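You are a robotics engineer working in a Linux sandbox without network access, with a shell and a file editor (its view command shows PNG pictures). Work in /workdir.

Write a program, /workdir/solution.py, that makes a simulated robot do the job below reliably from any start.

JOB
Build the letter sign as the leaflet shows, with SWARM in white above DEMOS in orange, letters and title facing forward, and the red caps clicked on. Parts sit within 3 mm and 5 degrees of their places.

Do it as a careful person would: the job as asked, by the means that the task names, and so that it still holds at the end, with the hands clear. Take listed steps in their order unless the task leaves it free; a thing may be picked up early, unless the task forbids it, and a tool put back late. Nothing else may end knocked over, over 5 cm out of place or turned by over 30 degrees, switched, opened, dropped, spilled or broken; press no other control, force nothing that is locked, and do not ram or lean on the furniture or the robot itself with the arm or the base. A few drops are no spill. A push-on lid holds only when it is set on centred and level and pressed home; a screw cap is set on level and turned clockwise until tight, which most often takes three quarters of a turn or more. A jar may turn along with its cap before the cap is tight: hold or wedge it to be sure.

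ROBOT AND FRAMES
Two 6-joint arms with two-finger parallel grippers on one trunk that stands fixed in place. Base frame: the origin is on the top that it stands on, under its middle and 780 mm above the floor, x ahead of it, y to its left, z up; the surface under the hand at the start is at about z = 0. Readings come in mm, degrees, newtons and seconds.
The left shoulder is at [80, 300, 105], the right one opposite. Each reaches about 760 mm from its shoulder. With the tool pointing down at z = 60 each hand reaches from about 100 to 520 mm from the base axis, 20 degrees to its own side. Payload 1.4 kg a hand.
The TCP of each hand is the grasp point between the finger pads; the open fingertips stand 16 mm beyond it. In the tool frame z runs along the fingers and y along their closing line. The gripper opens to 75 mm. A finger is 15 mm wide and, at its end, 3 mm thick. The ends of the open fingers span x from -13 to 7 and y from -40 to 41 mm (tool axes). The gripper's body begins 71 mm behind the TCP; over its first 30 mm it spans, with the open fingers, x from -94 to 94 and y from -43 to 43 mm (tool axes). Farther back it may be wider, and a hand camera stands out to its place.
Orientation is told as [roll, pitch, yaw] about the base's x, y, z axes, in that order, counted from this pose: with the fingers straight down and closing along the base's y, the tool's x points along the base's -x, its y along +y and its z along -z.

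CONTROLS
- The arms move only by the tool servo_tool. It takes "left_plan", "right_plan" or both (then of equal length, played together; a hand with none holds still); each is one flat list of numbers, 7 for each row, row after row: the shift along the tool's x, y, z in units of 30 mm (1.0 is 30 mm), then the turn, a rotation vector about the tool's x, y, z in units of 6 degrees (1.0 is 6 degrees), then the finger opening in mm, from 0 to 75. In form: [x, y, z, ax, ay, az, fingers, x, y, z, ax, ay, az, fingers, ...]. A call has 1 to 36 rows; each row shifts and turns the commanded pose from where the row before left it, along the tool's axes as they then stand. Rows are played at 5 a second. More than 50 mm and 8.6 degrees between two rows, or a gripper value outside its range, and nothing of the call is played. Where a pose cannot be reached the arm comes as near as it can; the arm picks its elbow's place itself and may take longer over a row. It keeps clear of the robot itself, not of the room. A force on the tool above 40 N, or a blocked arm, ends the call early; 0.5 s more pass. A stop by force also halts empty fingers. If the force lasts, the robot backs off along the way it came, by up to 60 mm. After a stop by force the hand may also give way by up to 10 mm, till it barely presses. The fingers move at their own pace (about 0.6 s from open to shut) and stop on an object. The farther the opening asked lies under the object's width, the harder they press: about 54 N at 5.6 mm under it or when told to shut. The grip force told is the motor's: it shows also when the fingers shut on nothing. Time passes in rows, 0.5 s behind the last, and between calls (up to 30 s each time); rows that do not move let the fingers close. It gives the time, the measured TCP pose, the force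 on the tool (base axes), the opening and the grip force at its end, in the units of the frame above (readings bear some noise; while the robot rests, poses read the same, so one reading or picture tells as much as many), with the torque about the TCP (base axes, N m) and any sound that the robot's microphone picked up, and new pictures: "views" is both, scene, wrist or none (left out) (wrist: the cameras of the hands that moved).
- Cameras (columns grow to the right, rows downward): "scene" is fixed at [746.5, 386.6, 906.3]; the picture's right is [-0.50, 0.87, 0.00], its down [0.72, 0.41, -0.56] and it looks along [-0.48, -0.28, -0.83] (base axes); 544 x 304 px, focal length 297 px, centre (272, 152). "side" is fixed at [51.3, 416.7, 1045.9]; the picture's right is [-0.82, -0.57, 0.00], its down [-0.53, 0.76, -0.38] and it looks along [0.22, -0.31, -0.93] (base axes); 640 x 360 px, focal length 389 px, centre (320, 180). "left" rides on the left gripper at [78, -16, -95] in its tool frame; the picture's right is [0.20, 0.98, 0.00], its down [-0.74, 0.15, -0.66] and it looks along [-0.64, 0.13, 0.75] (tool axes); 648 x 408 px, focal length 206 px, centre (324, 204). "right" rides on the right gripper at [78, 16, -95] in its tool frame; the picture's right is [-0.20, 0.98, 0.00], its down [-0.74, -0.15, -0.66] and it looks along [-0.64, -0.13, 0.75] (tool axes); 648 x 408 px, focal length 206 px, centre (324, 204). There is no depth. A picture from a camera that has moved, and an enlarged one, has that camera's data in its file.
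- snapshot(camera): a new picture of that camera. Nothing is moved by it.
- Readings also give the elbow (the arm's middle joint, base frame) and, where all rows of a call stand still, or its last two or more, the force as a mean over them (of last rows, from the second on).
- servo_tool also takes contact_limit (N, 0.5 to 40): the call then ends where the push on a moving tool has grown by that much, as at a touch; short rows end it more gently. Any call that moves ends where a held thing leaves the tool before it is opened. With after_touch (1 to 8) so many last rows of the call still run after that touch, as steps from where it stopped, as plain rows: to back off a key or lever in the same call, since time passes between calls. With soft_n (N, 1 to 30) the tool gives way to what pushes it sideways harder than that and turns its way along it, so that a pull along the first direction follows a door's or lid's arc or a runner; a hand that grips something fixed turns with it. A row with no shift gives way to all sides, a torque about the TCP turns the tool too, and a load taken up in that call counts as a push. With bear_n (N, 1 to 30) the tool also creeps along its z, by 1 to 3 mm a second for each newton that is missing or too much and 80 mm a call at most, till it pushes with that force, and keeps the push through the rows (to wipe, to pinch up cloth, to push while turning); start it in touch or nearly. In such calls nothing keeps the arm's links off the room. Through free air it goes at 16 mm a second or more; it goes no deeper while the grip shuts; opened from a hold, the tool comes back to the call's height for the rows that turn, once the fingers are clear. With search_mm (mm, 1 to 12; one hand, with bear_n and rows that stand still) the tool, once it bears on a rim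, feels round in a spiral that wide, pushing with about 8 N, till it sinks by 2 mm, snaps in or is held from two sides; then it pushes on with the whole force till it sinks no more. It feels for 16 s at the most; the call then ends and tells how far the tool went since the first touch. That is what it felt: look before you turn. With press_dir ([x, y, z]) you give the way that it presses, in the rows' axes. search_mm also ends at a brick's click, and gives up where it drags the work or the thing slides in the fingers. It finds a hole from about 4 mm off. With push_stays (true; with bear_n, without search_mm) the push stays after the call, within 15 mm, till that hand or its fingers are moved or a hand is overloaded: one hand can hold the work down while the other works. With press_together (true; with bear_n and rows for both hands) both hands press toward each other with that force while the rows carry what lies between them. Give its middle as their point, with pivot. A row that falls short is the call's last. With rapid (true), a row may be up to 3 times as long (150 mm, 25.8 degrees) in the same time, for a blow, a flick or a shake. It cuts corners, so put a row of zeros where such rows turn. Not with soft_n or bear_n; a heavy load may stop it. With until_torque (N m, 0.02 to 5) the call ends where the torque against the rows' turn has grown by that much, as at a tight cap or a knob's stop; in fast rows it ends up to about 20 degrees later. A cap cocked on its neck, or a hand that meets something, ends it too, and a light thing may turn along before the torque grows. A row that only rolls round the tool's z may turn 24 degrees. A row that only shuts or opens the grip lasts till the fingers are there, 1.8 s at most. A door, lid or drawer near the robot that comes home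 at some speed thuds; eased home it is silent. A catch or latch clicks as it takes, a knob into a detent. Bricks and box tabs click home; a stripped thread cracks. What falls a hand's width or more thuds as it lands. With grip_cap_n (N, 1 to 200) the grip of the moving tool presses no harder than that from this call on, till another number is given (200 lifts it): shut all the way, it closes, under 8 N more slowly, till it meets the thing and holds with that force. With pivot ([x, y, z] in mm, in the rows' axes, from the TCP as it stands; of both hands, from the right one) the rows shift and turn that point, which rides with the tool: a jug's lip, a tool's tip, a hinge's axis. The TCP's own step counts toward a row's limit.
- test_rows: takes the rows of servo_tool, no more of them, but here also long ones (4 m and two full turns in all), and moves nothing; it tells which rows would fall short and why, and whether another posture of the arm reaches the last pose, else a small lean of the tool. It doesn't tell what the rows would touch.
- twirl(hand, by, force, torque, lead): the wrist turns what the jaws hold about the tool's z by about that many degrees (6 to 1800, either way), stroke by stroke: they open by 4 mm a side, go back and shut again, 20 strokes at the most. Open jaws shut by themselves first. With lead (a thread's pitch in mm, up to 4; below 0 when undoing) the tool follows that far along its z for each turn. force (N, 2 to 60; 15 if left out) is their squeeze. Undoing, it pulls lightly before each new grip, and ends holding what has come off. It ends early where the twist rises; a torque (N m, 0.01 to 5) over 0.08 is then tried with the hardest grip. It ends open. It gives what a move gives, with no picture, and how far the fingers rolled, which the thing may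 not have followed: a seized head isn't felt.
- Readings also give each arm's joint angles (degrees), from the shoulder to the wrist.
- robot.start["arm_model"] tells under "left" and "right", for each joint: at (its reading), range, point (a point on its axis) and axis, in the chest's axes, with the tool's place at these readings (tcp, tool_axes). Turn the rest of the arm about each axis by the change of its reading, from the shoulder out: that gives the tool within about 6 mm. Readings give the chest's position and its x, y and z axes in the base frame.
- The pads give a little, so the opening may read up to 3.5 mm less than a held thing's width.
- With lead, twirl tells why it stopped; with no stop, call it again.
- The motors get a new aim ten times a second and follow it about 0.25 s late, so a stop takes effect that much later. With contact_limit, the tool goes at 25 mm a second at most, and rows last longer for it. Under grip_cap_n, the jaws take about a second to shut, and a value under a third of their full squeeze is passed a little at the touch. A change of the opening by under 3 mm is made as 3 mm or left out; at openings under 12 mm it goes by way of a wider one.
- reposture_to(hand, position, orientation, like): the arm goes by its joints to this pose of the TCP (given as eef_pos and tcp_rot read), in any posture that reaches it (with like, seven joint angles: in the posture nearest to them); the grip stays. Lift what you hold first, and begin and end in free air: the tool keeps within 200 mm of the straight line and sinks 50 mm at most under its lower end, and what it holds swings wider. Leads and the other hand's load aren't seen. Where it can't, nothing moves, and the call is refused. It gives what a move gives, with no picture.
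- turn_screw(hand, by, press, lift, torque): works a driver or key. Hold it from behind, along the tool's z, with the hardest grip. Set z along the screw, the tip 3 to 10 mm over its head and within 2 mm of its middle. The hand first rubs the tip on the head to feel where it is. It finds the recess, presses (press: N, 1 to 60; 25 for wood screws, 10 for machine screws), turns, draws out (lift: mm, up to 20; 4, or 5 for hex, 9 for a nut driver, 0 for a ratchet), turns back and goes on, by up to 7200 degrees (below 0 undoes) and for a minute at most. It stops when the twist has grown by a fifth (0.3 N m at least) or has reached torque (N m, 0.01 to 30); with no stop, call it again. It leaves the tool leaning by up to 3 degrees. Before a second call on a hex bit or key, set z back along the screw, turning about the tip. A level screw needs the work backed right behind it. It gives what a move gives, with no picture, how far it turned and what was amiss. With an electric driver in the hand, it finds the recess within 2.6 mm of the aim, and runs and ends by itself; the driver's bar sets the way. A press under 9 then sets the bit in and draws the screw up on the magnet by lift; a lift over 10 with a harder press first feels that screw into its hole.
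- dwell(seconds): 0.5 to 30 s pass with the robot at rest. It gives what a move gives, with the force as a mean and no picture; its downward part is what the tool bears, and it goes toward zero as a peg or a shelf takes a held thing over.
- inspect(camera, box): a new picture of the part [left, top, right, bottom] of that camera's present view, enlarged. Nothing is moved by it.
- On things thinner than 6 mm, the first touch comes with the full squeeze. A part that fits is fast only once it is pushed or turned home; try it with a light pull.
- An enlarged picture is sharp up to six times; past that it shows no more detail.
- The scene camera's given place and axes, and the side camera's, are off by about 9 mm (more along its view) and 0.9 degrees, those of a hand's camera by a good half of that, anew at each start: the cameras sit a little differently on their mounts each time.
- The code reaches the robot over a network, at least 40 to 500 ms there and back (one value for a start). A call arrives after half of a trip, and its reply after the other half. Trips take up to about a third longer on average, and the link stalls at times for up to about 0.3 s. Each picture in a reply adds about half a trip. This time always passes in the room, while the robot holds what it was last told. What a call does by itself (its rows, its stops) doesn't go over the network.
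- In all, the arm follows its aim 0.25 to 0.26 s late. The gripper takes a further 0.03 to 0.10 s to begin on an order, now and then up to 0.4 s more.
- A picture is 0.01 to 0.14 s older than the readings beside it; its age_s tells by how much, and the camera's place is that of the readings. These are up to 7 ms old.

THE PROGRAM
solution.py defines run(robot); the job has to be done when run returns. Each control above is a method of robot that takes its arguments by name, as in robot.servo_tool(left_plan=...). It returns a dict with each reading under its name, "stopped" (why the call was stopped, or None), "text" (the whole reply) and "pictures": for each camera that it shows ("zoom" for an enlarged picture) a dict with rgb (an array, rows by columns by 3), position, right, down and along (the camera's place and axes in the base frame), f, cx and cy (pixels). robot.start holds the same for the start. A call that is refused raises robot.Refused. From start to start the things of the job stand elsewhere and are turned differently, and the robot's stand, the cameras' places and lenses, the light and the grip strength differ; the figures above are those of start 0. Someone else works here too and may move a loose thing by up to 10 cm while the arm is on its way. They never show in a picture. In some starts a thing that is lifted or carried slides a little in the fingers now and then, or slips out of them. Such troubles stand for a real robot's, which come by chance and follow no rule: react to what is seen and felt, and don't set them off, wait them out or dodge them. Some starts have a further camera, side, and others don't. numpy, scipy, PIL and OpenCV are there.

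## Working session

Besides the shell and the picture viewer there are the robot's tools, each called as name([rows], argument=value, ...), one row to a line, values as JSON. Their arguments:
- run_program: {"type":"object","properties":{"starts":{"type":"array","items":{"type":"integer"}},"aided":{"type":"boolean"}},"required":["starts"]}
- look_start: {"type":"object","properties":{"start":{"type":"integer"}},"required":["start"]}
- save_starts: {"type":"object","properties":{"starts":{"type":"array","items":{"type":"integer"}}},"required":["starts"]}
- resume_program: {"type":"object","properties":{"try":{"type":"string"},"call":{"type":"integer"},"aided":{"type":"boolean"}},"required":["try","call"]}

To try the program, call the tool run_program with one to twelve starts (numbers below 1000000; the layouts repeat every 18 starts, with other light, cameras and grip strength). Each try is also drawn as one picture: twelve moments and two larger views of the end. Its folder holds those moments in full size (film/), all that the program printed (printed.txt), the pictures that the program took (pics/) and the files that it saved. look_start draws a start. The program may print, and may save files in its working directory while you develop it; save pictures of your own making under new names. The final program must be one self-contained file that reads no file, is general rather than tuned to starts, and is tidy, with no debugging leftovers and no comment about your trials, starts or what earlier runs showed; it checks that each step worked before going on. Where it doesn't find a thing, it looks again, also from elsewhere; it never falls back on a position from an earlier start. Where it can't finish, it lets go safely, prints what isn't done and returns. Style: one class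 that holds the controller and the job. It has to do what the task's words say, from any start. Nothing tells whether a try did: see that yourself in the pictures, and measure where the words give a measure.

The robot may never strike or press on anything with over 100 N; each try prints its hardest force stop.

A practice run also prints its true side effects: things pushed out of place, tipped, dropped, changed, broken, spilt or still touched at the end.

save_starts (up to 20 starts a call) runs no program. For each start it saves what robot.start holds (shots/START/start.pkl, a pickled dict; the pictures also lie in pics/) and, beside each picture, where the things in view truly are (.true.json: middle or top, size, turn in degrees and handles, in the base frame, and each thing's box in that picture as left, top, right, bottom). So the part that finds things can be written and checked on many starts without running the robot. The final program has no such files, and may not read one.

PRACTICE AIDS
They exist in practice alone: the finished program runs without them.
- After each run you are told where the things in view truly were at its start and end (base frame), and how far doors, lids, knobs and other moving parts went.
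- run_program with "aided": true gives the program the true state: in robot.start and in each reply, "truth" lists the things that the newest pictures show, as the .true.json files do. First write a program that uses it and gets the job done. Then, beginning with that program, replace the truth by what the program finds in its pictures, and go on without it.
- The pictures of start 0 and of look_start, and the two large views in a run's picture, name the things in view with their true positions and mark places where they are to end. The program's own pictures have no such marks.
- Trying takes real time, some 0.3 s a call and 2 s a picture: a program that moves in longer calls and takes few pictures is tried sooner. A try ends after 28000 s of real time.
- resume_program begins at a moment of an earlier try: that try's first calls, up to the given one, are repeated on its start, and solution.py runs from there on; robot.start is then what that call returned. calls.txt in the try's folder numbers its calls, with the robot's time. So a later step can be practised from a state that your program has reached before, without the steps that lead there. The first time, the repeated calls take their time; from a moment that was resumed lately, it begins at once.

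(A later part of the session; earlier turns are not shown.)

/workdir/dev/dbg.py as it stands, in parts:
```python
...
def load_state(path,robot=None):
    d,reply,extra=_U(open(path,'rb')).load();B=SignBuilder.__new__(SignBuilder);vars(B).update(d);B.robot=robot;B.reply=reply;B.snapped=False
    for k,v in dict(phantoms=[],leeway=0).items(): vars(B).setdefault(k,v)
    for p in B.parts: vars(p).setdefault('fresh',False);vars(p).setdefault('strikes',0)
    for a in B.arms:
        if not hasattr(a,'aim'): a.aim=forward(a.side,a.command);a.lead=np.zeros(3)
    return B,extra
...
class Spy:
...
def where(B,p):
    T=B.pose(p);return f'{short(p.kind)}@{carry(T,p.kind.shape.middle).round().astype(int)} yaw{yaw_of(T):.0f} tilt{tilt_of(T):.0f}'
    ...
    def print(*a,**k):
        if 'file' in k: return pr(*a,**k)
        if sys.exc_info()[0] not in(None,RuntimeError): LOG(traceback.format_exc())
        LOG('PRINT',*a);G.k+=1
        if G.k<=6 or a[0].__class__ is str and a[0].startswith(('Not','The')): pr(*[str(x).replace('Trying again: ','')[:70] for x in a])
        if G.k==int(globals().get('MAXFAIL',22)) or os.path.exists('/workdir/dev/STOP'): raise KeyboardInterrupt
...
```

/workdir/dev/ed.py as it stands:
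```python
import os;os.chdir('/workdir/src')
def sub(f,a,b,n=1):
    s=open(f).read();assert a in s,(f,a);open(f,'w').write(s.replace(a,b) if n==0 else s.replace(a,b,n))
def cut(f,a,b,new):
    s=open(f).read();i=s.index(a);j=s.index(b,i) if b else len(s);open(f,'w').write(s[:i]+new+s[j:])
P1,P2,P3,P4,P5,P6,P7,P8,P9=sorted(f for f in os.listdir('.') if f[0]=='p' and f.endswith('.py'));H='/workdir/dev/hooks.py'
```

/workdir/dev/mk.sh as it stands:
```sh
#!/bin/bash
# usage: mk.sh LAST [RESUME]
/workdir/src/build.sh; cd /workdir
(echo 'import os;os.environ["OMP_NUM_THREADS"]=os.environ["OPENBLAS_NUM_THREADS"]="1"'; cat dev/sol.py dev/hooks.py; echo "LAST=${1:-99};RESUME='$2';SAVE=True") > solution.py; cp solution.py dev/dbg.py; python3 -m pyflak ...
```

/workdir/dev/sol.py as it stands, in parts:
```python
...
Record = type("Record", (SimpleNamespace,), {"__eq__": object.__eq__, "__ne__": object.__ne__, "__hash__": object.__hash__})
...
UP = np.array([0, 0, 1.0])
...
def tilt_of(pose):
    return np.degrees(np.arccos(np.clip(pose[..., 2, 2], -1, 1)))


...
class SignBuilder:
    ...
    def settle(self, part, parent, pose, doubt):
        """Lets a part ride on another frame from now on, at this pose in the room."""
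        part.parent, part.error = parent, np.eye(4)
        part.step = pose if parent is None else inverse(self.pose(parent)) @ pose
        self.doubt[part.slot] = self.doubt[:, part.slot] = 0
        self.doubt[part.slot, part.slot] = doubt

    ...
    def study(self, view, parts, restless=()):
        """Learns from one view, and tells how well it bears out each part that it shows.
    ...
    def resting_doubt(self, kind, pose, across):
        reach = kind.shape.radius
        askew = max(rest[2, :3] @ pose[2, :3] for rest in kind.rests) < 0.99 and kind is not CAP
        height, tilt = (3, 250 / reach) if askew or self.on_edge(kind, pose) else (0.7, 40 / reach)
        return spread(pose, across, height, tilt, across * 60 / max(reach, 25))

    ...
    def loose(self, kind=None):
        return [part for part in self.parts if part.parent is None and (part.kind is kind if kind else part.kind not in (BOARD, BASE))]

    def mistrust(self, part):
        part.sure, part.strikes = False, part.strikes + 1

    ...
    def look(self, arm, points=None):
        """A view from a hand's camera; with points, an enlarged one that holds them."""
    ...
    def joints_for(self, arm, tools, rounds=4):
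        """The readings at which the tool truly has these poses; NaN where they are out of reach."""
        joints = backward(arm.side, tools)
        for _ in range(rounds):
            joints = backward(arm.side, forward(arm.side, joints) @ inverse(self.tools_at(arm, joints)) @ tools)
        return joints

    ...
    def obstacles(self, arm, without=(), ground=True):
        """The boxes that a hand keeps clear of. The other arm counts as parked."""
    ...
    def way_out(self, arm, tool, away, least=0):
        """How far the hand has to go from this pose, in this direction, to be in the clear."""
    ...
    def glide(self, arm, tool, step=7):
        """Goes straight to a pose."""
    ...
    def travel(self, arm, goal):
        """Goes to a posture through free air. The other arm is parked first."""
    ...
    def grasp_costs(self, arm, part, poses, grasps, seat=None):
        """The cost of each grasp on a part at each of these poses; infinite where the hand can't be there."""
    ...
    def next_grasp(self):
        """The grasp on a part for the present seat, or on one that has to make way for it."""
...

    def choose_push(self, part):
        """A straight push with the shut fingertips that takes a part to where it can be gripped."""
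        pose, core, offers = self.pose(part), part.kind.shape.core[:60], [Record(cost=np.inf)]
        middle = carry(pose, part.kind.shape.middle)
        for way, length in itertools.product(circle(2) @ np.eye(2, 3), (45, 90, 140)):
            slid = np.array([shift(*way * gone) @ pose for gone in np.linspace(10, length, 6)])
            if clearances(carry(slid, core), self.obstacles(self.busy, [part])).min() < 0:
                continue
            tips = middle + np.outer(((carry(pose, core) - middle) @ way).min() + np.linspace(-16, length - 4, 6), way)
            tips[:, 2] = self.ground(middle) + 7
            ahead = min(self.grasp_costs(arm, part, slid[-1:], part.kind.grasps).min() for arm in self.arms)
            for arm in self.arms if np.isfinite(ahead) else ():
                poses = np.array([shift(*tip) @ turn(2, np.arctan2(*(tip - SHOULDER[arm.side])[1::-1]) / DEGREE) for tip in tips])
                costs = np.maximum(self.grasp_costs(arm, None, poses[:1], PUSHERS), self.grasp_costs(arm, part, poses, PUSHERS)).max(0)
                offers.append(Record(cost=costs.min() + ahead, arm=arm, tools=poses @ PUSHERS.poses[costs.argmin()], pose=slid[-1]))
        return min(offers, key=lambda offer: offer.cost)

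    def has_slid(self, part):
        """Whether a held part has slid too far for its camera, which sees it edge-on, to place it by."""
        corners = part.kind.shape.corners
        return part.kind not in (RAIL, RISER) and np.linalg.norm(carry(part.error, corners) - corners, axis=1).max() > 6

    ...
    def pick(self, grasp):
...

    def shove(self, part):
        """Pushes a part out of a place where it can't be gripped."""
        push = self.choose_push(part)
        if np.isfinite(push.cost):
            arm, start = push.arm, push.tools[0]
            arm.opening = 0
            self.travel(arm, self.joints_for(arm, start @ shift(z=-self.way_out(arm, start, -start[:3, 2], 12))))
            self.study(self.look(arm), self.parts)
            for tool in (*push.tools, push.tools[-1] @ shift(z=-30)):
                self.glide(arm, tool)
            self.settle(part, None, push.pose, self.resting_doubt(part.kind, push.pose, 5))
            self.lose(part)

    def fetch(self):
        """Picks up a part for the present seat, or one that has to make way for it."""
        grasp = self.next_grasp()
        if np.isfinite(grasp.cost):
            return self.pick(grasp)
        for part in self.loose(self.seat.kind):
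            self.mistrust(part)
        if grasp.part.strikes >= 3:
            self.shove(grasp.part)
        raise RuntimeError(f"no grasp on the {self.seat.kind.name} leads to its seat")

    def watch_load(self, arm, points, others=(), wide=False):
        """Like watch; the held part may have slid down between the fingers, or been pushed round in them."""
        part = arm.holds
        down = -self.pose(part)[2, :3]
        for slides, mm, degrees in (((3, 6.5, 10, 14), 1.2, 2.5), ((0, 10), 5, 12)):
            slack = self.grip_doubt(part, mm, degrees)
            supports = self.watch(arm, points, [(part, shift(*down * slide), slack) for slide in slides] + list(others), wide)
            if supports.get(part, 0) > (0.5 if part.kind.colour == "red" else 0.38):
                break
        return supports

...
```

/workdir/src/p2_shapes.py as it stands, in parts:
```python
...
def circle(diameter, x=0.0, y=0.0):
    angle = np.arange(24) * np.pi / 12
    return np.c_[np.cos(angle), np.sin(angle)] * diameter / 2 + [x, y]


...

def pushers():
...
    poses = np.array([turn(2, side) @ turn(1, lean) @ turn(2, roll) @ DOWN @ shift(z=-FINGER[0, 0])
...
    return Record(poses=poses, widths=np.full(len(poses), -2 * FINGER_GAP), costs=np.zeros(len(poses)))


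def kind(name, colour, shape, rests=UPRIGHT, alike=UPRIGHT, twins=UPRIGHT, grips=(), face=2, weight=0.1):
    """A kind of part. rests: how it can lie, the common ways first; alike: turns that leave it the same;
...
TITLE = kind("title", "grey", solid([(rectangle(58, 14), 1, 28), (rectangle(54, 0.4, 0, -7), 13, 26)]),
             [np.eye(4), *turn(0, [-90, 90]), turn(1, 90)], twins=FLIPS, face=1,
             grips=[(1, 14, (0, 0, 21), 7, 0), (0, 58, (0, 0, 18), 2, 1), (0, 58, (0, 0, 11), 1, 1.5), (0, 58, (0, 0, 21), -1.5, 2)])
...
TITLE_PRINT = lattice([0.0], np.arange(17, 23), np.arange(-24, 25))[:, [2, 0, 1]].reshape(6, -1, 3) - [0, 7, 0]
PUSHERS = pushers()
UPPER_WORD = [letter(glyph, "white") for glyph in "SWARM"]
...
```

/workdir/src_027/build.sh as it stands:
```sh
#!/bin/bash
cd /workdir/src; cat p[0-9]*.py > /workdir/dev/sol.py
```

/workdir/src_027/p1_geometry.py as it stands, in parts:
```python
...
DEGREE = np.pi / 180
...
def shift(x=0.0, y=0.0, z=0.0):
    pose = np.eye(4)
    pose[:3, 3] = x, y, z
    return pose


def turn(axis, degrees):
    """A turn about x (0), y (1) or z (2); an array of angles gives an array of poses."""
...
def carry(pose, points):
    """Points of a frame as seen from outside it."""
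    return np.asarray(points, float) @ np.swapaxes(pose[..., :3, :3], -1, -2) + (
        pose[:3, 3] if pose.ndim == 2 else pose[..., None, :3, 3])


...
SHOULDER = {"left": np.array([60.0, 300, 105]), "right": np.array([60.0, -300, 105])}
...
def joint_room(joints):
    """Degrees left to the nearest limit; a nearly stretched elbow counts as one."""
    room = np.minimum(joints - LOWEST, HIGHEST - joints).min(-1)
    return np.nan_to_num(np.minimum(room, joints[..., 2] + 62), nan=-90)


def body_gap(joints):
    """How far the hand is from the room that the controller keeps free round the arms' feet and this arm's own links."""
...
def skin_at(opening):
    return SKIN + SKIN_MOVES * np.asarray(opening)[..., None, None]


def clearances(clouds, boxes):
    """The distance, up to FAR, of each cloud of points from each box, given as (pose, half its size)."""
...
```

```bash
cd /workdir/dev; sed -n 120,253p ../src/p1_geometry.py; cat > u14.py <<'E'
from rep import *
B,_=load_state('/workdir/runs/027_start47/state1.pkl');B.seat=B.seats[1];self=B
part=[p for p in B.parts if p.kind is TITLE][0]
part.step=shift(-12,-58)@part.step;B.leeway=1.4;arm=B.arms[1]
for y in (-360,-330,-300,-270,-240,-200):
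    tip=np.array([133,y,7.]);P=shift(*tip)@turn(2, np.arctan2(*(tip - SHOULDER[arm.side])[1::-1]) / DEGREE)
    tools=P@PUSHERS.poses
    j=self.joints_for(arm,tools,1);jr=joint_room(j);bg=body_gap(j);g=clearances(carry(tools,skin_at(0)),self.obstacles(arm,[part])).min(1)
    c=self.grasp_costs(arm,part,P[None],PUSHERS)[0]
    ok=(jr>2)&(bg>2)&(g>0)
    print(y,(jr>2).sum(),((jr>2)&(bg>2)).sum(),ok.sum(),np.isfinite(c).sum(),[(i//108*30,i//18%6*10+10,i%18*20) for i in np.flatnonzero(np.isfinite(c)).tolist()][:12])
E
python3 u14.py
```

```text
    return np.degrees(np.arccos(np.clip(pose[..., 2, 2], -1, 1)))


# ---------------------------------------------------------------- the arms

DOWN = np.diag([-1.0, 1, -1, 1])
SHOULDER = {"left": np.array([60.0, 300, 105]), "right": np.array([60.0, -300, 105])}
JOINT_SIGN = {"left": np.array([-1, 1, 1, 1, 1, 1]), "right": np.array([1, 1, 1, 1, -1, -1])}
JOINT_AXES = (2, 1, 1, 1, 0, 2)
LINKS = (shift(20), shift(z=264), shift(245, 0, 60), shift(z=-74), shift(), shift(-44, 0, -166.3) @ DOWN)
LOWEST = np.array([-148.0, -88, -88, -178, -88, -118])
HIGHEST = np.array([148.0, 118, 85, -2, 88, 118])
# The play of each joint's gear, to either side (degrees), and its stiffness (N mm a degree).
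PLAY = np.array([0.16, 0.04, 0.015, 0.09, 0.085, 0.03])
STIFFNESS = np.array([80, 80, 80, 10, 10, 10]) * 1000 * DEGREE
# The hand as the controller's guard takes it: balls (x, y, z, radius) in the tool's frame.
HAND_BALLS = np.array([(x, sign * y, z, radius) for sign in (1, -1)
                       for x, y, z, radius in ((1, 40, 4, 7), (-14, 28, -56, 38), (77, 11, -106, 19), (-64, 33, -63, 32))])


def joint_frames(side, joints):
    """The frames of the six joints and of the tool."""
    joints = np.asarray(joints, float)
    frame, frames = shift(*SHOULDER[side]), []
    for i, (axis, link) in enumerate(zip(JOINT_AXES, LINKS)):
        frames.append(frame @ turn(axis, joints[..., i]))
        frame = frames[-1] @ link
    return frames + [frame]


def forward(side, joints):
    return joint_frames(side, joints)[-1]


def backward(side, tool):
    """The elbow-up joint angles for tool poses; NaN where they are out of reach."""
    wrist = tool[..., :3, 3] + tool[..., :3, :3] @ [-44, 0, -166.3] - SHOULDER[side]
    swing = np.degrees(np.arctan2(wrist[..., 1], wrist[..., 0]))
    hand = turn(2, -swing) @ tool @ DOWN
    pitch = np.arctan2(hand[..., 0, 2], hand[..., 2, 2])
    out = np.hypot(wrist[..., 0], wrist[..., 1]) - 20 + 74 * np.sin(pitch)
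    up = wrist[..., 2] + 74 * np.cos(pitch)
    upper, fore = 264, np.hypot(245, 60)
    cosine = (out ** 2 + up ** 2 - upper ** 2 - fore ** 2) / (2 * upper * fore)
    bend = np.arccos(np.where(abs(cosine) < 1, cosine, np.nan))
    lift = np.arctan2(out, up) - np.arctan2(fore * np.sin(bend), upper + fore * np.cos(bend))
    elbow = bend - np.arctan2(245, 60)
    roll = -np.arcsin(np.clip(hand[..., 1, 2], -1, 1))
    twirl = np.arctan2(hand[..., 1, 0], hand[..., 1, 1])
    return np.degrees(np.stack([swing * DEGREE, lift, elbow, pitch - lift - elbow, roll, twirl], -1))


def joint_room(joints):
    """Degrees left to the nearest limit; a nearly stretched elbow counts as one."""
    room = np.minimum(joints - LOWEST, HIGHEST - joints).min(-1)
    return np.nan_to_num(np.minimum(room, joints[..., 2] + 62), nan=-90)


def body_gap(joints):
    """How far the hand is from the room that the controller keeps free round the arms' feet and this arm's own links."""
    frames = joint_frames("left", joints)
    balls = carry(frames[-1], HAND_BALLS[:, :3])
    feet = abs(balls - [55, 300, 0])
    feet[..., 1] = np.minimum(feet[..., 1], 570 - feet[..., 1])
    gaps = (box_gaps(feet, [24, 89, 51]) - 17,
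            box_gaps(carry(inverse(frames[0]), balls) - [14, 0, -105], [19, 0, 111]) - 33,
            box_gaps(carry(inverse(frames[1]), balls) - [1, 0, 132], [11, 15, 132]) - 27)
    return np.nan_to_num((np.min(gaps, 0) - HAND_BALLS[:, 3]).min(-1))


def tool_jacobian(side, joints):
    """The tool's twist for one radian of each joint."""
    frames = joint_frames(side, joints)
    back = inverse(frames[-1])
    return np.stack([adjoint(back @ frame)[:, 3 + axis] for frame, axis in zip(frames, JOINT_AXES)], 1)


def dead_band(joints):
    """How far friction and play keep each moving joint behind its command."""
    return PLAY + [0.24, 0.55 + 0.0095 * max(joints[1], 0), 0.45, 0.45, 0.45, 0.3]


def parked(side):
    return np.array([8.0 if side == "left" else -8.0, -22, 5, -22, 0, 0])


def row_share(start, end, mm, degrees):
    """How many rows of this size the way between two poses takes."""
    twist = to_twist(inverse(start) @ end)
    return max(np.linalg.norm(twist[:3]) / mm, np.linalg.norm(twist[3:]) / DEGREE / degrees)


def read_tool(reply, side):
    pose = shift(*reply[side + "_eef_pos"])
    pose[:3, :3] = Rotation.from_euler("xyz", reply[side + "_tcp_rot"], degrees=True).as_matrix()
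    return pose @ DOWN


def read_joints(reply, side):
    """The joint angles, taken from the tool's pose, whose reading is the finer one."""
    told = np.array(reply[side + "_joint angles"])[[0, 1, 3, 4, 5, 6]] - [0, 0, 90, 90, 90, 0]
    told = told * JOINT_SIGN[side]
    solved = backward(side, read_tool(reply, side))
    return solved if np.abs(told - solved).max() < 0.5 else told


# ---------------------------------------------------------------- the hands

# A finger's cross-sections: z, x from, x to and thickness. y counts outward from the pad.
FINGER = np.array([(16.2, -6.5, 5.2, 2.7), (-12.3, -30, 6.2, 6.8), (-38, -51, 6.4, 17.2), (-52, -94, 6.4, 24.7),
                   (-66, -94, 6.4, 24.7)])
WIDE_OPEN = 75


def hand_skin():
    """Points on a shut hand, and the way that each goes for a millimetre of opening."""
    finger = []
    for z in (16.2, *range(11, -67, -7)):
        far, near, thick = (np.interp(-z, -FINGER[:, 0], column) for column in FINGER.T[1:])
        finger += [(x, thick, z) for x in np.linspace(far, near, int((near - far) / 8) + 2)] + [(far, 0, z), (near, 0, z)]
    body = [lattice(np.linspace(-94, 12, 14), np.linspace(-43, 43, 11), [-60]),
            lattice(np.linspace(-94, 12, 6), [-43, 0, 43], [-78, -95]),
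            lattice(np.linspace(22, 93, 8), np.linspace(-29, 29, 7), [-82]), lattice([40, 66, 93], [-29, 0, 29], [-110]),
            lattice([-84, -44, -4], [-40, 0, 40], [-150, -200])]
    points = np.vstack([finger, np.array(finger) * [1, -1, 1], *body])
    moves = np.zeros_like(points)
    moves[:2 * len(finger), 1] = np.repeat([0.5, -0.5], len(finger))
    return points, moves


SKIN, SKIN_MOVES = hand_skin()
FAR = 30.0


-360 924 78 30 23 [(0, 20, 40), (0, 30, 40), (0, 40, 40), (0, 40, 240), (0, 50, 280), (30, 40, 320), (30, 50, 80), (30, 50, 100), (30, 50, 260), (30, 50, 280), (60, 40, 280), (60, 50, 240)]
-330 920 35 7 7 [(30, 40, 300), (60, 40, 280), (60, 50, 280), (300, 40, 80), (300, 50, 80), (330, 30, 60), (330, 40, 60)]
-300 909 18 2 2 [(30, 40, 300), (300, 50, 80)]
-270 918 28 1 0 []
-240 931 56 4 4 [(60, 30, 280), (60, 40, 260), (60, 40, 280), (270, 60, 100)]
-200 912 188 43 40 [(0, 10, 280), (0, 10, 300), (0, 10, 320), (0, 20, 20), (0, 20, 280), (0, 20, 320), (0, 30, 120), (0, 30, 280), (0, 30, 300), (0, 40, 100), (0, 40, 120), (0, 40, 260)]
```

```bash
cd /workdir/dev; cat > e_.py <<'E'
from ed import *
cut(P8,"    def choose_push(self","    def has_slid",'''    def choose_drag(self, part):
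        """A straight way, for shut fingertips that bear on a part, to where it can be gripped."""
        pose, core, offers = self.pose(part), part.kind.shape.core, [Record(cost=np.inf)]
        points = carry(pose, core)
        for way, length in itertools.product(circle(2) @ np.eye(2, 3), (45, 90, 140)):
            slid = np.array([shift(*way * gone) @ pose for gone in np.linspace(10, length, 6)])
            if clearances(carry(slid, core[:60]), self.obstacles(self.busy, [part])).min() < 0:
                continue
            lead = points[np.argsort(points @ (way + 3 * UP))[-8:]]
            tips = np.r_[lead.mean(0)[:2], lead[:, 2].max() - 2] + np.outer(np.linspace(-5, length - 5, 6), way)
            ahead = min(self.grasp_costs(arm, part, slid[-1:], part.kind.grasps).min() for arm in self.arms)
            for arm in self.arms if np.isfinite(ahead) else ():
                poses = np.array([shift(*tip) @ turn(2, np.arctan2(*(tip - SHOULDER[arm.side])[1::-1]) / DEGREE) for tip in tips])
                costs = self.grasp_costs(arm, part, poses, TOUCHES).max(0) + ahead + length / 50
                offers.append(Record(cost=costs.min(), arm=arm, tools=poses @ TOUCHES.poses[costs.argmin()], pose=slid[-1]))
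        return min(offers, key=lambda offer: offer.cost)

''')
sub(P2,"def pushers():","def touches():")
sub(P2,"PUSHERS = pushers()","TOUCHES = touches()")
cut(P9,"    def shove(self","    def fetch",'''    def drag(self, part):
        """Drags a part out of a place where it can't be gripped."""
        drag = self.choose_drag(part)
        if np.isfinite(drag.cost):
            arm, start = drag.arm, drag.tools[0]
            arm.opening = 0
            self.travel(arm, self.joints_for(arm, start @ shift(z=-self.way_out(arm, start, -start[:3, 2], 12))))
            for tool in (*drag.tools, shift(z=20) @ drag.tools[-1]):
                self.glide(arm, tool)
            self.settle(part, None, drag.pose, self.resting_doubt(part.kind, drag.pose, 5))

''')
sub(P9,"self.shove(grasp.part)","self.drag(grasp.part)")
sub(H,"choose_push","choose_drag")
E
python3 e_.py; ./mk.sh 99
cat > u14.py <<'E'
from rep import *
import time
B,_=load_state('/workdir/runs/027_start47/state1.pkl');B.seat=B.seats[1]
t=[p for p in B.parts if p.kind is TITLE][0]
for d in ((0,0),(-12,-58),(-5,-40)):
    T=t.step.copy();t.step=shift(*d)@T
    for lw in (0,1.4):
        B.leeway=lw;t0=time.time();p=B.choose_drag(t)
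        print(where(B,t),lw,p.cost,*([p.arm.side,p.tools[[0,-1],:3,3].round().tolist(),'lean',round(180-tilt_of(p.tools[0])),p.tools[0,:3,:3].round(1).tolist(),B.joints_for(p.arm,p.tools[[0,-1]]).round().tolist()] if p.cost<1e9 else []),time.time()-t0)
    t.step=T
E
python3 u14.py
```

```text
title@[ 145 -257    7] yaw92 tilt90 0 5.318108079390886 left [[149.0, -228.0, 24.0], [149.0, -138.0, 24.0]] lean 30 [[-0.4, 0.9, -0.2], [0.8, 0.2, -0.5], [-0.4, -0.3, -0.9]] [[-74.0, 53.0, -36.0, -39.0, -19.0, 8.0], [-71.0, 31.0, 1.0, -54.0, -19.0, 7.0]] 3.447277307510376
title@[ 145 -257    7] yaw92 tilt90 1.4 5.318108079390886 left [[149.0, -228.0, 24.0], [149.0, -138.0, 24.0]] lean 30 [[-0.4, 0.9, -0.2], [0.8, 0.2, -0.5], [-0.4, -0.3, -0.9]] [[-74.0, 53.0, -36.0, -39.0, -19.0, 8.0], [-71.0, 31.0, 1.0, -54.0, -19.0, 7.0]] 3.883812427520752
title@[ 133 -315    7] yaw92 tilt90 0 7.905044448174574 right [[145.0, -328.0, 21.0], [171.0, -421.0, 21.0]] lean 50 [[-0.7, 0.4, -0.6], [0.7, 0.5, -0.4], [0.1, -0.8, -0.6]] [[0.0, 15.0, 46.0, -17.0, -25.0, -59.0], [-33.0, 27.0, 28.0, -13.0, -30.0, -54.0]] 1.8209245204925537
title@[ 133 -315    7] yaw92 tilt90 1.4 7.905044448174574 right [[145.0, -328.0, 21.0], [171.0, -421.0, 21.0]] lean 50 [[-0.7, 0.4, -0.6], [0.7, 0.5, -0.4], [0.1, -0.8, -0.6]] [[0.0, 15.0, 46.0, -17.0, -25.0, -59.0], [-33.0, 27.0, 28.0, -13.0, -30.0, -54.0]] 2.1263585090637207
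title@[ 140 -297    7] yaw92 tilt90 0 13.796069661645827 right [[146.0, -310.0, 23.0], [149.0, -406.0, 23.0]] lean 40 [[-0.8, 0.4, -0.4], [0.6, 0.7, -0.5], [0.1, -0.6, -0.8]] [[10.0, 4.0, 50.0, -21.0, -22.0, -53.0], [-37.0, 14.0, 38.0, -20.0, -26.0, -48.0]] 1.6654081344604492
title@[ 140 -297    7] yaw92 tilt90 1.4 13.796069661645827 right [[146.0, -310.0, 23.0], [149.0, -406.0, 23.0]] lean 40 [[-0.8, 0.4, -0.4], [0.6, 0.7, -0.5], [0.1, -0.6, -0.8]] [[10.0, 4.0, 50.0, -21.0, -22.0, -53.0], [-37.0, 14.0, 38.0, -20.0, -26.0, -48.0]] 1.955216884613037
```

```bash
cd /workdir/dev; cat > e_.py <<'E'
from ed import *
cut(P9,"    def drag(self","    def watch_load",'''    def drag(self, part, drag):
        """Drags a part out of a place where it can hardly be gripped."""
        arm, start, arm.opening = drag.arm, drag.tools[0], 0
        self.mishaps.append((arm, start))
        self.travel(arm, self.joints_for(arm, start @ shift(z=-self.way_out(arm, start, -start[:3, 2], 12))))
        self.mistrust(part)
        if self.study(self.look(arm), self.parts).get(part, 1) < 0.3:
            raise RuntimeError(f"the {part.kind.name} is not where it was")
        for tool in (*drag.tools, shift(z=20) @ drag.tools[-1]):
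            self.glide(arm, tool)
        self.settle(part, None, drag.pose, self.resting_doubt(part.kind, drag.pose, 5))

    def fetch(self):
        """Picks up a part for the present seat, or one that has to make way for it."""
        grasp = self.next_grasp()
        if grasp.cost > 20 and grasp.part.strikes < 2 + 3 * np.isinf(grasp.cost):
            drag = self.choose_drag(grasp.part)
            if drag.cost + 10 < grasp.cost:
                return self.drag(grasp.part, drag)
        if np.isinf(grasp.cost):
            for part in self.loose(self.seat.kind):
                self.mistrust(part)
            raise RuntimeError(f"no grasp on the {self.seat.kind.name} leads to its seat")
        self.pick(grasp)

''')
sub(P9,"arm, start, arm.opening = drag.arm, drag.tools[0], 0\n","arm, start = drag.arm, drag.tools[0]\n        arm.opening = 0\n")
sub(P8,"+ ahead + length / 50","+ ahead + length / 50 + tips[0, 2] / 5")
E
python3 e_.py; ./mk.sh 1 /workdir/runs/027_start47/state1.pkl
```

```text
(no output)
```

resume_program(try="027_start47", call=116, aided=true)

```text
start 47: the program ran to its end; ended at 2201 s after 1010 calls; force stops 0; side effects: none; picture: runs/028_start47/film.png
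truly, at the start (base frame, mm): sign base middle [231.0, 32.0, 28.0], turned -90.0 degrees; title block middle [142.0, -260.0, 7.0], turned 91.0 degrees; letter rail middle [344.0, 32.0, 14.0], turned -90.0 degrees; letter rail middle [413.0, 32.0, 14.0], turned -90.0 degrees; square riser middle [407.0, -218.0, 55.0], turned -90.0 degrees; square riser middle [407.0, -293.0, 55.0], turned -90.0 degrees; sign letter s middle [280.0, -241.0, 32.0], turned -135.0 degrees; sign letter w middle [267.0, 362.0, 32.0], turned -90.0 degrees; sign letter a middle [332.0, -218.0, 32.0], turned -90.0 degrees; sign letter r middle [188.0, 292.0, 32.0], turned -1.0 degrees; sign letter m middle [332.0, 362.0, 32.0], turned -90.0 degrees; sign letter d middle [384.0, 299.0, 32.0], turned -117.0 degrees; sign letter e middle [199.0, -226.0, 32.0], turned -88.0 degrees; sign letter m middle [202.0, 362.0, 32.0], turned -90.0 degrees; sign letter o middle [342.0, -299.0, 32.0], turned -124.0 degrees; sign letter s middle [283.0, 271.0, 32.0], turned -147.0 degrees
truly, at the end (base frame, mm): sign base middle [231.0, 32.0, 28.0], turned -90.0 degrees; title block middle [121.0, -349.0, 7.0], turned 63.0 degrees; letter rail middle [344.0, 32.0, 14.0], turned -90.0 degrees; letter rail middle [413.0, 32.0, 14.0], turned -90.0 degrees; square riser middle [407.0, -218.0, 55.0], turned -90.0 degrees; square riser middle [407.0, -293.0, 55.0], turned -90.0 degrees; sign letter s middle [280.0, -241.0, 32.0], turned -135.0 degrees; sign letter w middle [267.0, 362.0, 32.0], turned -90.0 degrees; sign letter a middle [332.0, -218.0, 32.0], turned -90.0 degrees; sign letter r middle [188.0, 292.0, 32.0], turned -1.0 degrees; sign letter m middle [332.0, 362.0, 32.0], turned -90.0 degrees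; sign letter d middle [384.0, 299.0, 32.0], turned -117.0 degrees; sign letter e middle [199.0, -226.0, 32.0], turned -88.0 degrees; sign letter m middle [202.0, 362.0, 32.0], turned -90.0 degrees; sign letter o middle [342.0, -299.0, 32.0], turned -124.0 degrees; sign letter s middle [283.0, 271.0, 32.0], turned -147.0 degrees
the title is not where it was
no title is in sight
no title is in sight
no title is in sight
the arm fell short of its goal
the arm fell short of its goal
Not done: title, left riser, right riser, upper rail, lower rail, lowe
```

```bash
cd /workdir; grep -v "REJOIN" runs/028_start47/log.txt | cut -c1-210 | head -70
```

```text
[0 158s] SEAT 1 title cpu 1
[0 158s] GRASP title title@[ 145 -257    7] yaw92 tilt90 left cost inf w14.0 lean 90 at [-0.  0. 12.]
[0 158s] PUSH title@[ 145 -257    7] yaw92 tilt90 7.358312770577818 left [[149.0, -228.0, 24.0], [149.0, -138.0, 24.0]] lean 30 [[-0.4, 0.9, -0.2], [0.8, 0.2, -0.5], [-0.4, -0.3, -0.9]]
[1 177s]  travel right [ -8 -22   5 -22   0   0] [ 312 -331  264] err [ 0.  -0.1 -0.2  0.1 -0.2 -0.1]
[3 183s]  travel left [-73  50 -35 -37 -19   7] [ 156 -215   43] err [ 0.3 -0.4  1.1 -0.6 -0.1 -0.5]
[5 185s]  glide [ -7.3 -14.1 -18.3] err [1.1 0.2 7.3] [ 0.  -0.3  0.1] q [ 0.1 -0.4 -0.8  1.  -0.  -0.1] F [-0.8, 3.2, 1.7] lead [-1.  -0.7 -0.7]
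[6 186s]  glide [-1.2 17.8 -7.3] err [-1.4 -0.7 -3.8] [ 0.2  0.3 -0. ] q [-0.1  0.5 -0.  -0.3 -0.1  0.1] F [0.3, -2.3, 0.2] lead [-0.8 -0.7  0.7]
[7 188s]  glide [ 1.4 18.7  3.8] err [-1.2 -0.4 -1.8] [ 0.1  0.2 -0. ] q [-0.1  0.2 -0.  -0.1 -0.   0.1] F [2.4, -3.5, 0.8] lead [-0.7 -0.6  1. ]
[8 190s]  glide [ 1.1 18.4  1.8] err [ 0.2  0.  -0.1] [ 0.   0.4 -0.2] q [ 0.1  0.4 -0.7  0.7 -0.1  0. ] F [1.5, -4.7, 0.8] lead [-0.7 -0.6  1. ]
[9 191s]  glide [-0.2 18.   0.1] err [-0.3  0.2 -1. ] [-0.   0.4  0. ] q [-0.   0.3 -0.4  0.4  0.  -0.1] F [0.3, -2.5, -0.2] lead [-0.6 -0.6  1.2]
[10 192s]  glide [ 0.3 17.8  1. ] err [-1.6  0.3 -1.1] [ 0.1  0.4 -0.1] q [-0.1  0.3 -0.2  0.4 -0.1  0.1] F [0.1, -1.7, -0.4] lead [-0.4 -0.7  1.3]
[11 194s]  glide [ 1.6 -0.3 21.1] err [ 0.8 -0.  -0.8] [ 0.   0.2 -0.2] q [ 0.1  0.3 -0.3  0.3 -0.1  0. ] F [-0.3, -0.4, -0.5] lead [-0.5 -0.7  1.4]
[12 196s]  travel left [-62  16   2 -50 -17  -2] [ 217 -109  122] err [-0.2  0.6 -0.8  0.2  0.3  0.6]
[15 199s]  travel left [-79  22 -13 -41  -6 -16] [ 139 -159  147] err [ 0.1  0.  -0.4  0.3 -0.1  0. ]
[17 199s] IDENT title@[ 152 -166    7] yaw90 tilt89 -> DROPPED [3, 5] title -26/0.27 title -26/0.27 title -217/0.23
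[17 199s] SEARCH title [ 166.35 -166.44    7.01]
[18 202s]  travel left [-58  -1   2 -42 -11 -56] [277 -37 223] err [ 0.1 -0.5  0.8 -0.3 -0.1  0.3]
[20 205s]  travel left [-73   3   2 -41  -4 -20] [174 -75 189] err [-0.  -0.1  0.5 -0.4 -0.1 -0.4]
[22 209s]  travel left [ -57   33  -32  -37  -33 -110] [ 319 -202  205] err [ 0.1  0.5 -0.7  0.6 -0.1  0. ]
[24 215s]  travel left [  8 -22   5 -22   0   0] [310 341 273] err [ 0.   0.1 -0.5  0.3  0.1  0.1]
[26 219s]  travel right [ 19 -37  24 -16  30 -33] [ 170 -149  227] err [ 0.2 -0.6  0.2  0.2 -0.2  0.1]
[28 222s]  travel right [  3 -30  42 -26  18 -44] [ 220 -211  118] err [-0.5  0.3 -0.3  0.3  0.3  0.4]
[31 226s]  travel right [-54 -22  53 -44  31 -76] [ 277 -374   82] err [ 0.3  0.3  0.4 -0.2 -0.1 -0.1]
[33 226s] IDENT title@[ 143 -264    7] yaw92 tilt90 -> title@[ 143 -267    7] yaw92 tilt90 [11, 13] title 285/0.54 title 31/0.55 title 24/0.51
[33 226s] GRASP title title@[ 143 -267    7] yaw92 tilt90 left cost inf w14.0 lean 90 at [-0.  0. 12.]
[33 226s] PUSH title@[ 143 -267    7] yaw92 tilt90 9.979355232994616 left [[144.0, -238.0, 24.0], [143.0, -148.0, 24.0]] lean 30 [[-1.0, 0.0, 0.1], [-0.0, 0.9, -0.5], [-0.1, -0.5, -0.9]]
[34 244s]  travel right [ -8 -22   5 -22   0   0] [ 312 -330  262] err [-0.1 -0.1  0.3 -0.2  0.2  0. ]
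[36 250s]  travel left [-75  37 -10 -55  -5  76] [ 145 -224   49] err [ 0.5 -0.1  0.2 -0.4 -0.3 -0.6]
[37 250s] PRINT Trying again: the title is not where it was
[38 252s]  glide [-0.3  2.   3.5] err [-1.2  3.4 -6. ] [-0.7  0.2 -0.1] q [-0.  -0.   1.1 -0.4  0.   0. ] F [0.9, -1.1, -0.3] lead [-1.4 -1.3  2.5]
[40 255s]  travel left [-72  49 -44 -12 -13  79] [ 135 -188   83] err [ 0.1  0.3 -0.3  0.2 -0.1 -0.2]
[43 258s]  travel left [-51  40 -13 -21 -44 106] [ 216 -126   87] err [ 0.1 -0.5  1.1 -0.6 -0.1 -0.2]
[45 258s] IDENT title@[ 143 -267    7] yaw92 tilt90 -> DROPPED [16, 18] title -57/0.13 title -71/0.07 title -261/0.07
[45 258s] SEARCH title [ 157.79 -266.52    7.  ]
[46 262s]  travel left [-79  22 -18 -45   9  98] [ 138 -229  213] err [-0.   0.1 -0.2  0.3 -0.2  0.2]
[48 266s]  travel left [-48  32 -33 -10 -30 107] [ 275 -118  201] err [ 0.  -0.1  0.4 -0.2 -0.2 -0.1]
[50 268s]  travel left [-49   3   7 -39 -34  99] [212 -72 230] err [ 0.3  0.   0.1  0.2 -0.4 -0.1]
[52 273s]  travel left [  8 -22   5 -22   0   0] [311 340 271] err [-0.3 -0.6  0.9 -1.   0.4  0.3]
[54 277s]  travel right [-26 -33  16 -12  10  79] [ 241 -394  233] err [-0.1 -0.6  0.4 -0.5  0.1  0. ]
[56 281s]  travel right [ 44 -18  40 -35  -7  94] [ 285 -168   91] err [ 0.2  0.3  0.2 -0.1  0.1 -0.2]
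[59 284s]  travel right [ 55   2  23 -22 -10  79] [ 273 -129   89] err [ 0.1  0.1 -0.1 -0.  -0.2 -0.2]
[61 284s] IDENT title@[ 157 -291    6] yaw90 tilt6 -> DROPPED [24, 26] title -22/0.30 title -222/0.25
[62 287s]  travel right [ 48 -30  33 -11 -35  78] [ 264 -266  200] err [ 0.4  0.4 -0.5  0.3  0.2 -0.8]
[64 290s]  travel right [-18 -34  36 -37 -26  92] [ 255 -474  212] err [-0.3 -0.5 -0.2  0.6  0.3  0.1]
[66 293s]  travel right [-26 -31  19 -11 -17  75] [ 193 -456  230] err [-0.1  0.6  0.2 -0.1 -0.2  0.1]
[68 297s]  travel right [ 16  -3  19 -20 -11  70] [ 339 -296  132] err [-0.2  0.7 -0.3 -0.4 -0.   0. ]
[71 300s]  travel right [-12 -16  29 -11  24 102] [ 271 -312  122] err [ 0.1 -0.1 -0.2 -0.1 -0.2 -0.1]
[73 300s] IDENT title@[ 136 -322   25] yaw91 tilt10 -> title@[ 133 -322   19] yaw90 tilt26 [31, 33] title 236/0.40 title 11/0.46
[73 300s] GRASP title title@[ 133 -322   19] yaw90 tilt26 left cost inf w14.0 lean 154 at [-0.  0. 12.]
[73 300s] PUSH title@[ 133 -322   19] yaw90 tilt26 11.639988169675352 right [[133.0, -349.0, 43.0], [154.0, -388.0, 43.0]] lean 30 [[-1.0, 0.1, -0.2], [-0.0, 0.9, 0.4], [0.2, 0.4, -0.9]]
[74 314s]  travel right [-41  -1  41 -11   9  39] [ 138 -359   64] err [ 0.1  0.3 -0.1  0.2 -0.  -0.2]
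[76 316s]  glide [ -4.4  10.5 -21.1] err [-0.7  0.1  1.4] [0.2 0.2 0.1] q [ 0.1 -0.3 -0.   0.3 -0.2 -0.2] F [-0.3, -1.5, -0.2] lead [-0.1 -0.2  0.4]
[77 318s]  glide [ 4.9 -8.1 -1.4] err [ 0.1 -0.9  0.9] [-0.2  0.1  0.2] q [-0.2  0.3 -0.4  0.3 -0.1  0. ] F [-0.2, 0.8, 0.4] lead [-0.1 -0.1  0.2]
[78 319s]  glide [ 4.1 -7.  -0.9] err [-0.8 -1.   0.8] [ 0.1 -0.  -0. ] q [-0.3 -0.1 -0.1  0.2 -0.2  0.3] F [0.2, 0.6, 0.8] lead [0.  0.1 0.1]
[79 320s]  glide [ 5.  -6.9 -0.8] err [-0.5 -1.4 -0.1] [-0.2 -0.1  0.3] q [-0.5  0.3 -0.2  0.1 -0.1  0.2] F [-0.9, 0.5, 0.8] lead [0.1 0.3 0.1]
[80 322s]  glide [ 4.8 -6.5  0.1] err [ 0.4 -0.2 -0.1] [ 0.2  0.1 -0.1] q [ 0.3  0.  -0.1 -0.1 -0.2 -0.1] F [-1.4, 0.7, 0.2] lead [0.  0.3 0.1]
[81 323s]  glide [ 3.9 -7.6  0.1] err [-0.  -0.2 -1. ] [-0.1  0.3  0.2] q [ 0.   0.5 -0.1 -0.1 -0.1 -0.2] F [-0.6, -0.1, -1.0] lead [0.  0.3 0.3]
[82 324s]  glide [ 0.   0.2 21. ] err [ 0.1 -0.2 -1.1] [ 0.1 -0.1  0.1] q [ 0.   0.   0.1 -0.3 -0.1 -0.1] F [0.3, 0.5, -0.4] lead [0.  0.4 0.5]
[83 328s]  travel right [-13  -5  19 -25 -18  60] [ 303 -440  148] err [ 0.1 -0.3  0.2  0.2  0.  -0.2]
[86 332s]  travel right [-13   8  22 -15  27 -17] [ 280 -256  103] err [ 0.4 -0.2  0.3 -0.1  0.1 -0.2]
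[88 332s] IDENT title@[ 155 -361   19] yaw90 tilt26 -> DROPPED [36, 38] title -63/0.14 title -271/0.12
[88 332s] SEARCH title [ 161.73 -360.59    5.66]
[89 336s]  travel right [-11  -9   9 -13  12 -52] [ 317 -276  198] err [ 0.2 -0.4  0.3 -0.   0.2 -0.1]
[91 339s]  travel right [-19 -30  24 -18 -23 -99] [ 273 -387  203] err [-0.1 -0.4 -0.4  0.6  0.   0.1]
[93 344s]  travel right [ 42 -37  18 -13  -4 -59] [ 175 -158  236] err [ 0.6 -0.6 -0.   0.2 -0.1 -0.3]
[95 347s]  travel right [-26 -22  18 -17 -11  60] [ 235 -453  204] err [ 0.4  0.3 -0.1  0.3 -0.3 -0.3]
[97 350s]  travel right [-26 -27  44 -31   5  73] [ 235 -407   90] err [ 0.   0.4 -0.2 -0.4 -0.1 -0.2]
[100 354s]  travel right [-41  -7  29 -10  20  47] [ 203 -384  102] err [-0.2  0.5 -0.1 -0.3  0.1  0.3]
[102 354s] IDENT title@[ 132 -322    7] yaw-87 tilt90 -> title@[ 133 -322    7] yaw92 tilt90 [44, 46] title 274/0.51 title 39/0.62 title 33/0.58
[102 354s] GRASP title title@[ 133 -322    7] yaw92 tilt90 left cost inf w14.0 lean 90 at [-0.  0. 12.]
```

```bash
cd /workdir; ls; wc -l src/*.py; diff -r src_027 src | head -300
```

```text
dev
pics
runs
shots
solution.py
src
src_020
src_022
src_024
src_027
src_old
start0
v
   268 src/p1_geometry.py
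   227 src/p2_shapes.py
   188 src/p3_vision.py
   153 src/p4_search.py
   203 src/p5_state.py
   375 src/p6_find.py
   188 src/p7_motion.py
   175 src/p8_plan.py
   319 src/p9_job.py
  2096 total
diff -r src_027/p2_shapes.py src/p2_shapes.py
150a151,157
> def touches():
>     """The tool's poses with the shut fingertips at the origin, leaning all ways."""
>     poses = np.array([turn(2, side) @ turn(1, lean) @ turn(2, roll) @ DOWN @ shift(z=-FINGER[0, 0])
>                       for side in range(0, 360, 30) for lean in range(10, 61, 10) for roll in range(0, 360, 20)])
>     return Record(poses=poses, widths=np.full(len(poses), -2 * FINGER_GAP), costs=np.zeros(len(poses)))
> 
> 
190a198
> TOUCHES = touches()
diff -r src_027/p5_state.py src/p5_state.py
133c133
<         to_beat = {part: measure.support + 0.06 for part, measure in measures.items()}
---
>         to_beat = {part: measure.support + (0.15 if part.kind is BASE else 0.06) for part, measure in measures.items()}
diff -r src_027/p8_plan.py src/p8_plan.py
129,132d128
<         if np.isinf(grasp.cost):
<             for part in parts:
<                 self.mistrust(part)
<             raise RuntimeError(f"no grasp on the {self.seat.kind.name} leads to its seat")
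134a131,147
>     def choose_drag(self, part):
>         """A straight way, for shut fingertips that bear on a part, to where it can be gripped."""
>         pose, core, offers = self.pose(part), part.kind.shape.core, [Record(cost=np.inf)]
>         points = carry(pose, core)
>         for way, length in itertools.product(circle(2) @ np.eye(2, 3), (45, 90, 140)):
>             slid = np.array([shift(*way * gone) @ pose for gone in np.linspace(10, length, 6)])
>             if clearances(carry(slid, core[:60]), self.obstacles(self.busy, [part])).min() < 0:
>                 continue
>             lead = points[np.argsort(points @ (way + 3 * UP))[-8:]]
>             tips = np.r_[lead.mean(0)[:2], lead[:, 2].max() - 2] + np.outer(np.linspace(-5, length - 5, 6), way)
>             ahead = min(self.grasp_costs(arm, part, slid[-1:], part.kind.grasps).min() for arm in self.arms)
>             for arm in self.arms if np.isfinite(ahead) else ():
>                 poses = np.array([shift(*tip) @ turn(2, np.arctan2(*(tip - SHOULDER[arm.side])[1::-1]) / DEGREE) for tip in tips])
>                 costs = self.grasp_costs(arm, part, poses, TOUCHES).max(0) + ahead + length / 50 + tips[0, 2] / 5
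>                 offers.append(Record(cost=costs.min(), arm=arm, tools=poses @ TOUCHES.poses[costs.argmin()], pose=slid[-1]))
>         return min(offers, key=lambda offer: offer.cost)
> 
141c154
<         """Places to let go with the fingers straight down, however the part lies in them."""
---
>         """Where the held part came from, and places to let go with the fingers straight down, however it lies in them."""
144c157,158
<         return [Record(seat=None, pose=pose, rest=pose, cost=200) for pose in tools @ arm.holds.step @ arm.holds.error]
---
>         return [Record(seat=None, pose=pose, rest=pose, cost=150 if pose is arm.holds.origin else 200)
>                 for pose in [arm.holds.origin, *tools @ arm.holds.step @ arm.holds.error]]
diff -r src_027/p9_job.py src/p9_job.py
29c29,30
<         for i, back in enumerate((hover - 5, hover - 8, hover - 9, 0)):
---
>         near = min(hover, 48)
>         for i, back in enumerate((near - 5, near - 8, near - 9, 0)):
37c38
<             if back == 0 or self.miss(arm, tool, tool[:3, 2], [[0, 0, 16]]) < 1.8:
---
>             if back == 0 or (self.miss(arm, tool, tool[:3, 2], [[0, 0, 16]]) < 1.8 and (i or hover < 56)):
40c41
<         for near in (2.2, 2.2, 4):
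---
>         for tolerance in (2.2, 2.2, 4):
42c43
<             if np.linalg.norm((self.pose(arm.tool) - tool)[:3, 3]) < near:
---
>             if np.linalg.norm((self.pose(arm.tool) - tool)[:3, 3]) < tolerance:
56c57
<         arm.holds, arm.width, part.strikes = part, grasp.width, 0
---
>         arm.holds, arm.width, part.strikes, part.origin = part, grasp.width, 0, pose
58a60,85
>     def drag(self, part, drag):
>         """Drags a part out of a place where it can hardly be gripped."""
>         arm, start = drag.arm, drag.tools[0]
>         arm.opening = 0
>         self.mishaps.append((arm, start))
>         self.travel(arm, self.joints_for(arm, start @ shift(z=-self.way_out(arm, start, -start[:3, 2], 12))))
>         self.mistrust(part)
>         if self.study(self.look(arm), self.parts).get(part, 1) < 0.3:
>             raise RuntimeError(f"the {part.kind.name} is not where it was")
>         for tool in (*drag.tools, shift(z=20) @ drag.tools[-1]):
>             self.glide(arm, tool)
>         self.settle(part, None, drag.pose, self.resting_doubt(part.kind, drag.pose, 5))
> 
>     def fetch(self):
>         """Picks up a part for the present seat, or one that has to make way for it."""
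>         grasp = self.next_grasp()
>         if grasp.cost > 20 and grasp.part.strikes < 2 + 3 * np.isinf(grasp.cost):
>             drag = self.choose_drag(grasp.part)
>             if drag.cost + 10 < grasp.cost:
>                 return self.drag(grasp.part, drag)
>         if np.isinf(grasp.cost):
>             for part in self.loose(self.seat.kind):
>                 self.mistrust(part)
>             raise RuntimeError(f"no grasp on the {self.seat.kind.name} leads to its seat")
>         self.pick(grasp)
> 
103c130
<         self.doubt[base.slot, base.slot] += doubts([0.6, 0.6, 0.3], [0.1, 0.1, 0.15])
---
>         self.doubt[base.slot, base.slot] += doubts([0.6, 0.6, 0.15], [0.02, 0.02, 0.15])
107c134
<             supports = self.watch_load(arm, points, [(base, np.eye(4), doubts([3, 3, 1], [0.5, 0.3, 1]))] * (i == 0), i == 0)
---
>             supports = self.watch_load(arm, points, [(base, np.eye(4), self.sliding_doubt(base, 3))] * (i == 0), i == 0)
248c275
<             self.pick(self.next_grasp())
---
>             self.fetch()
```

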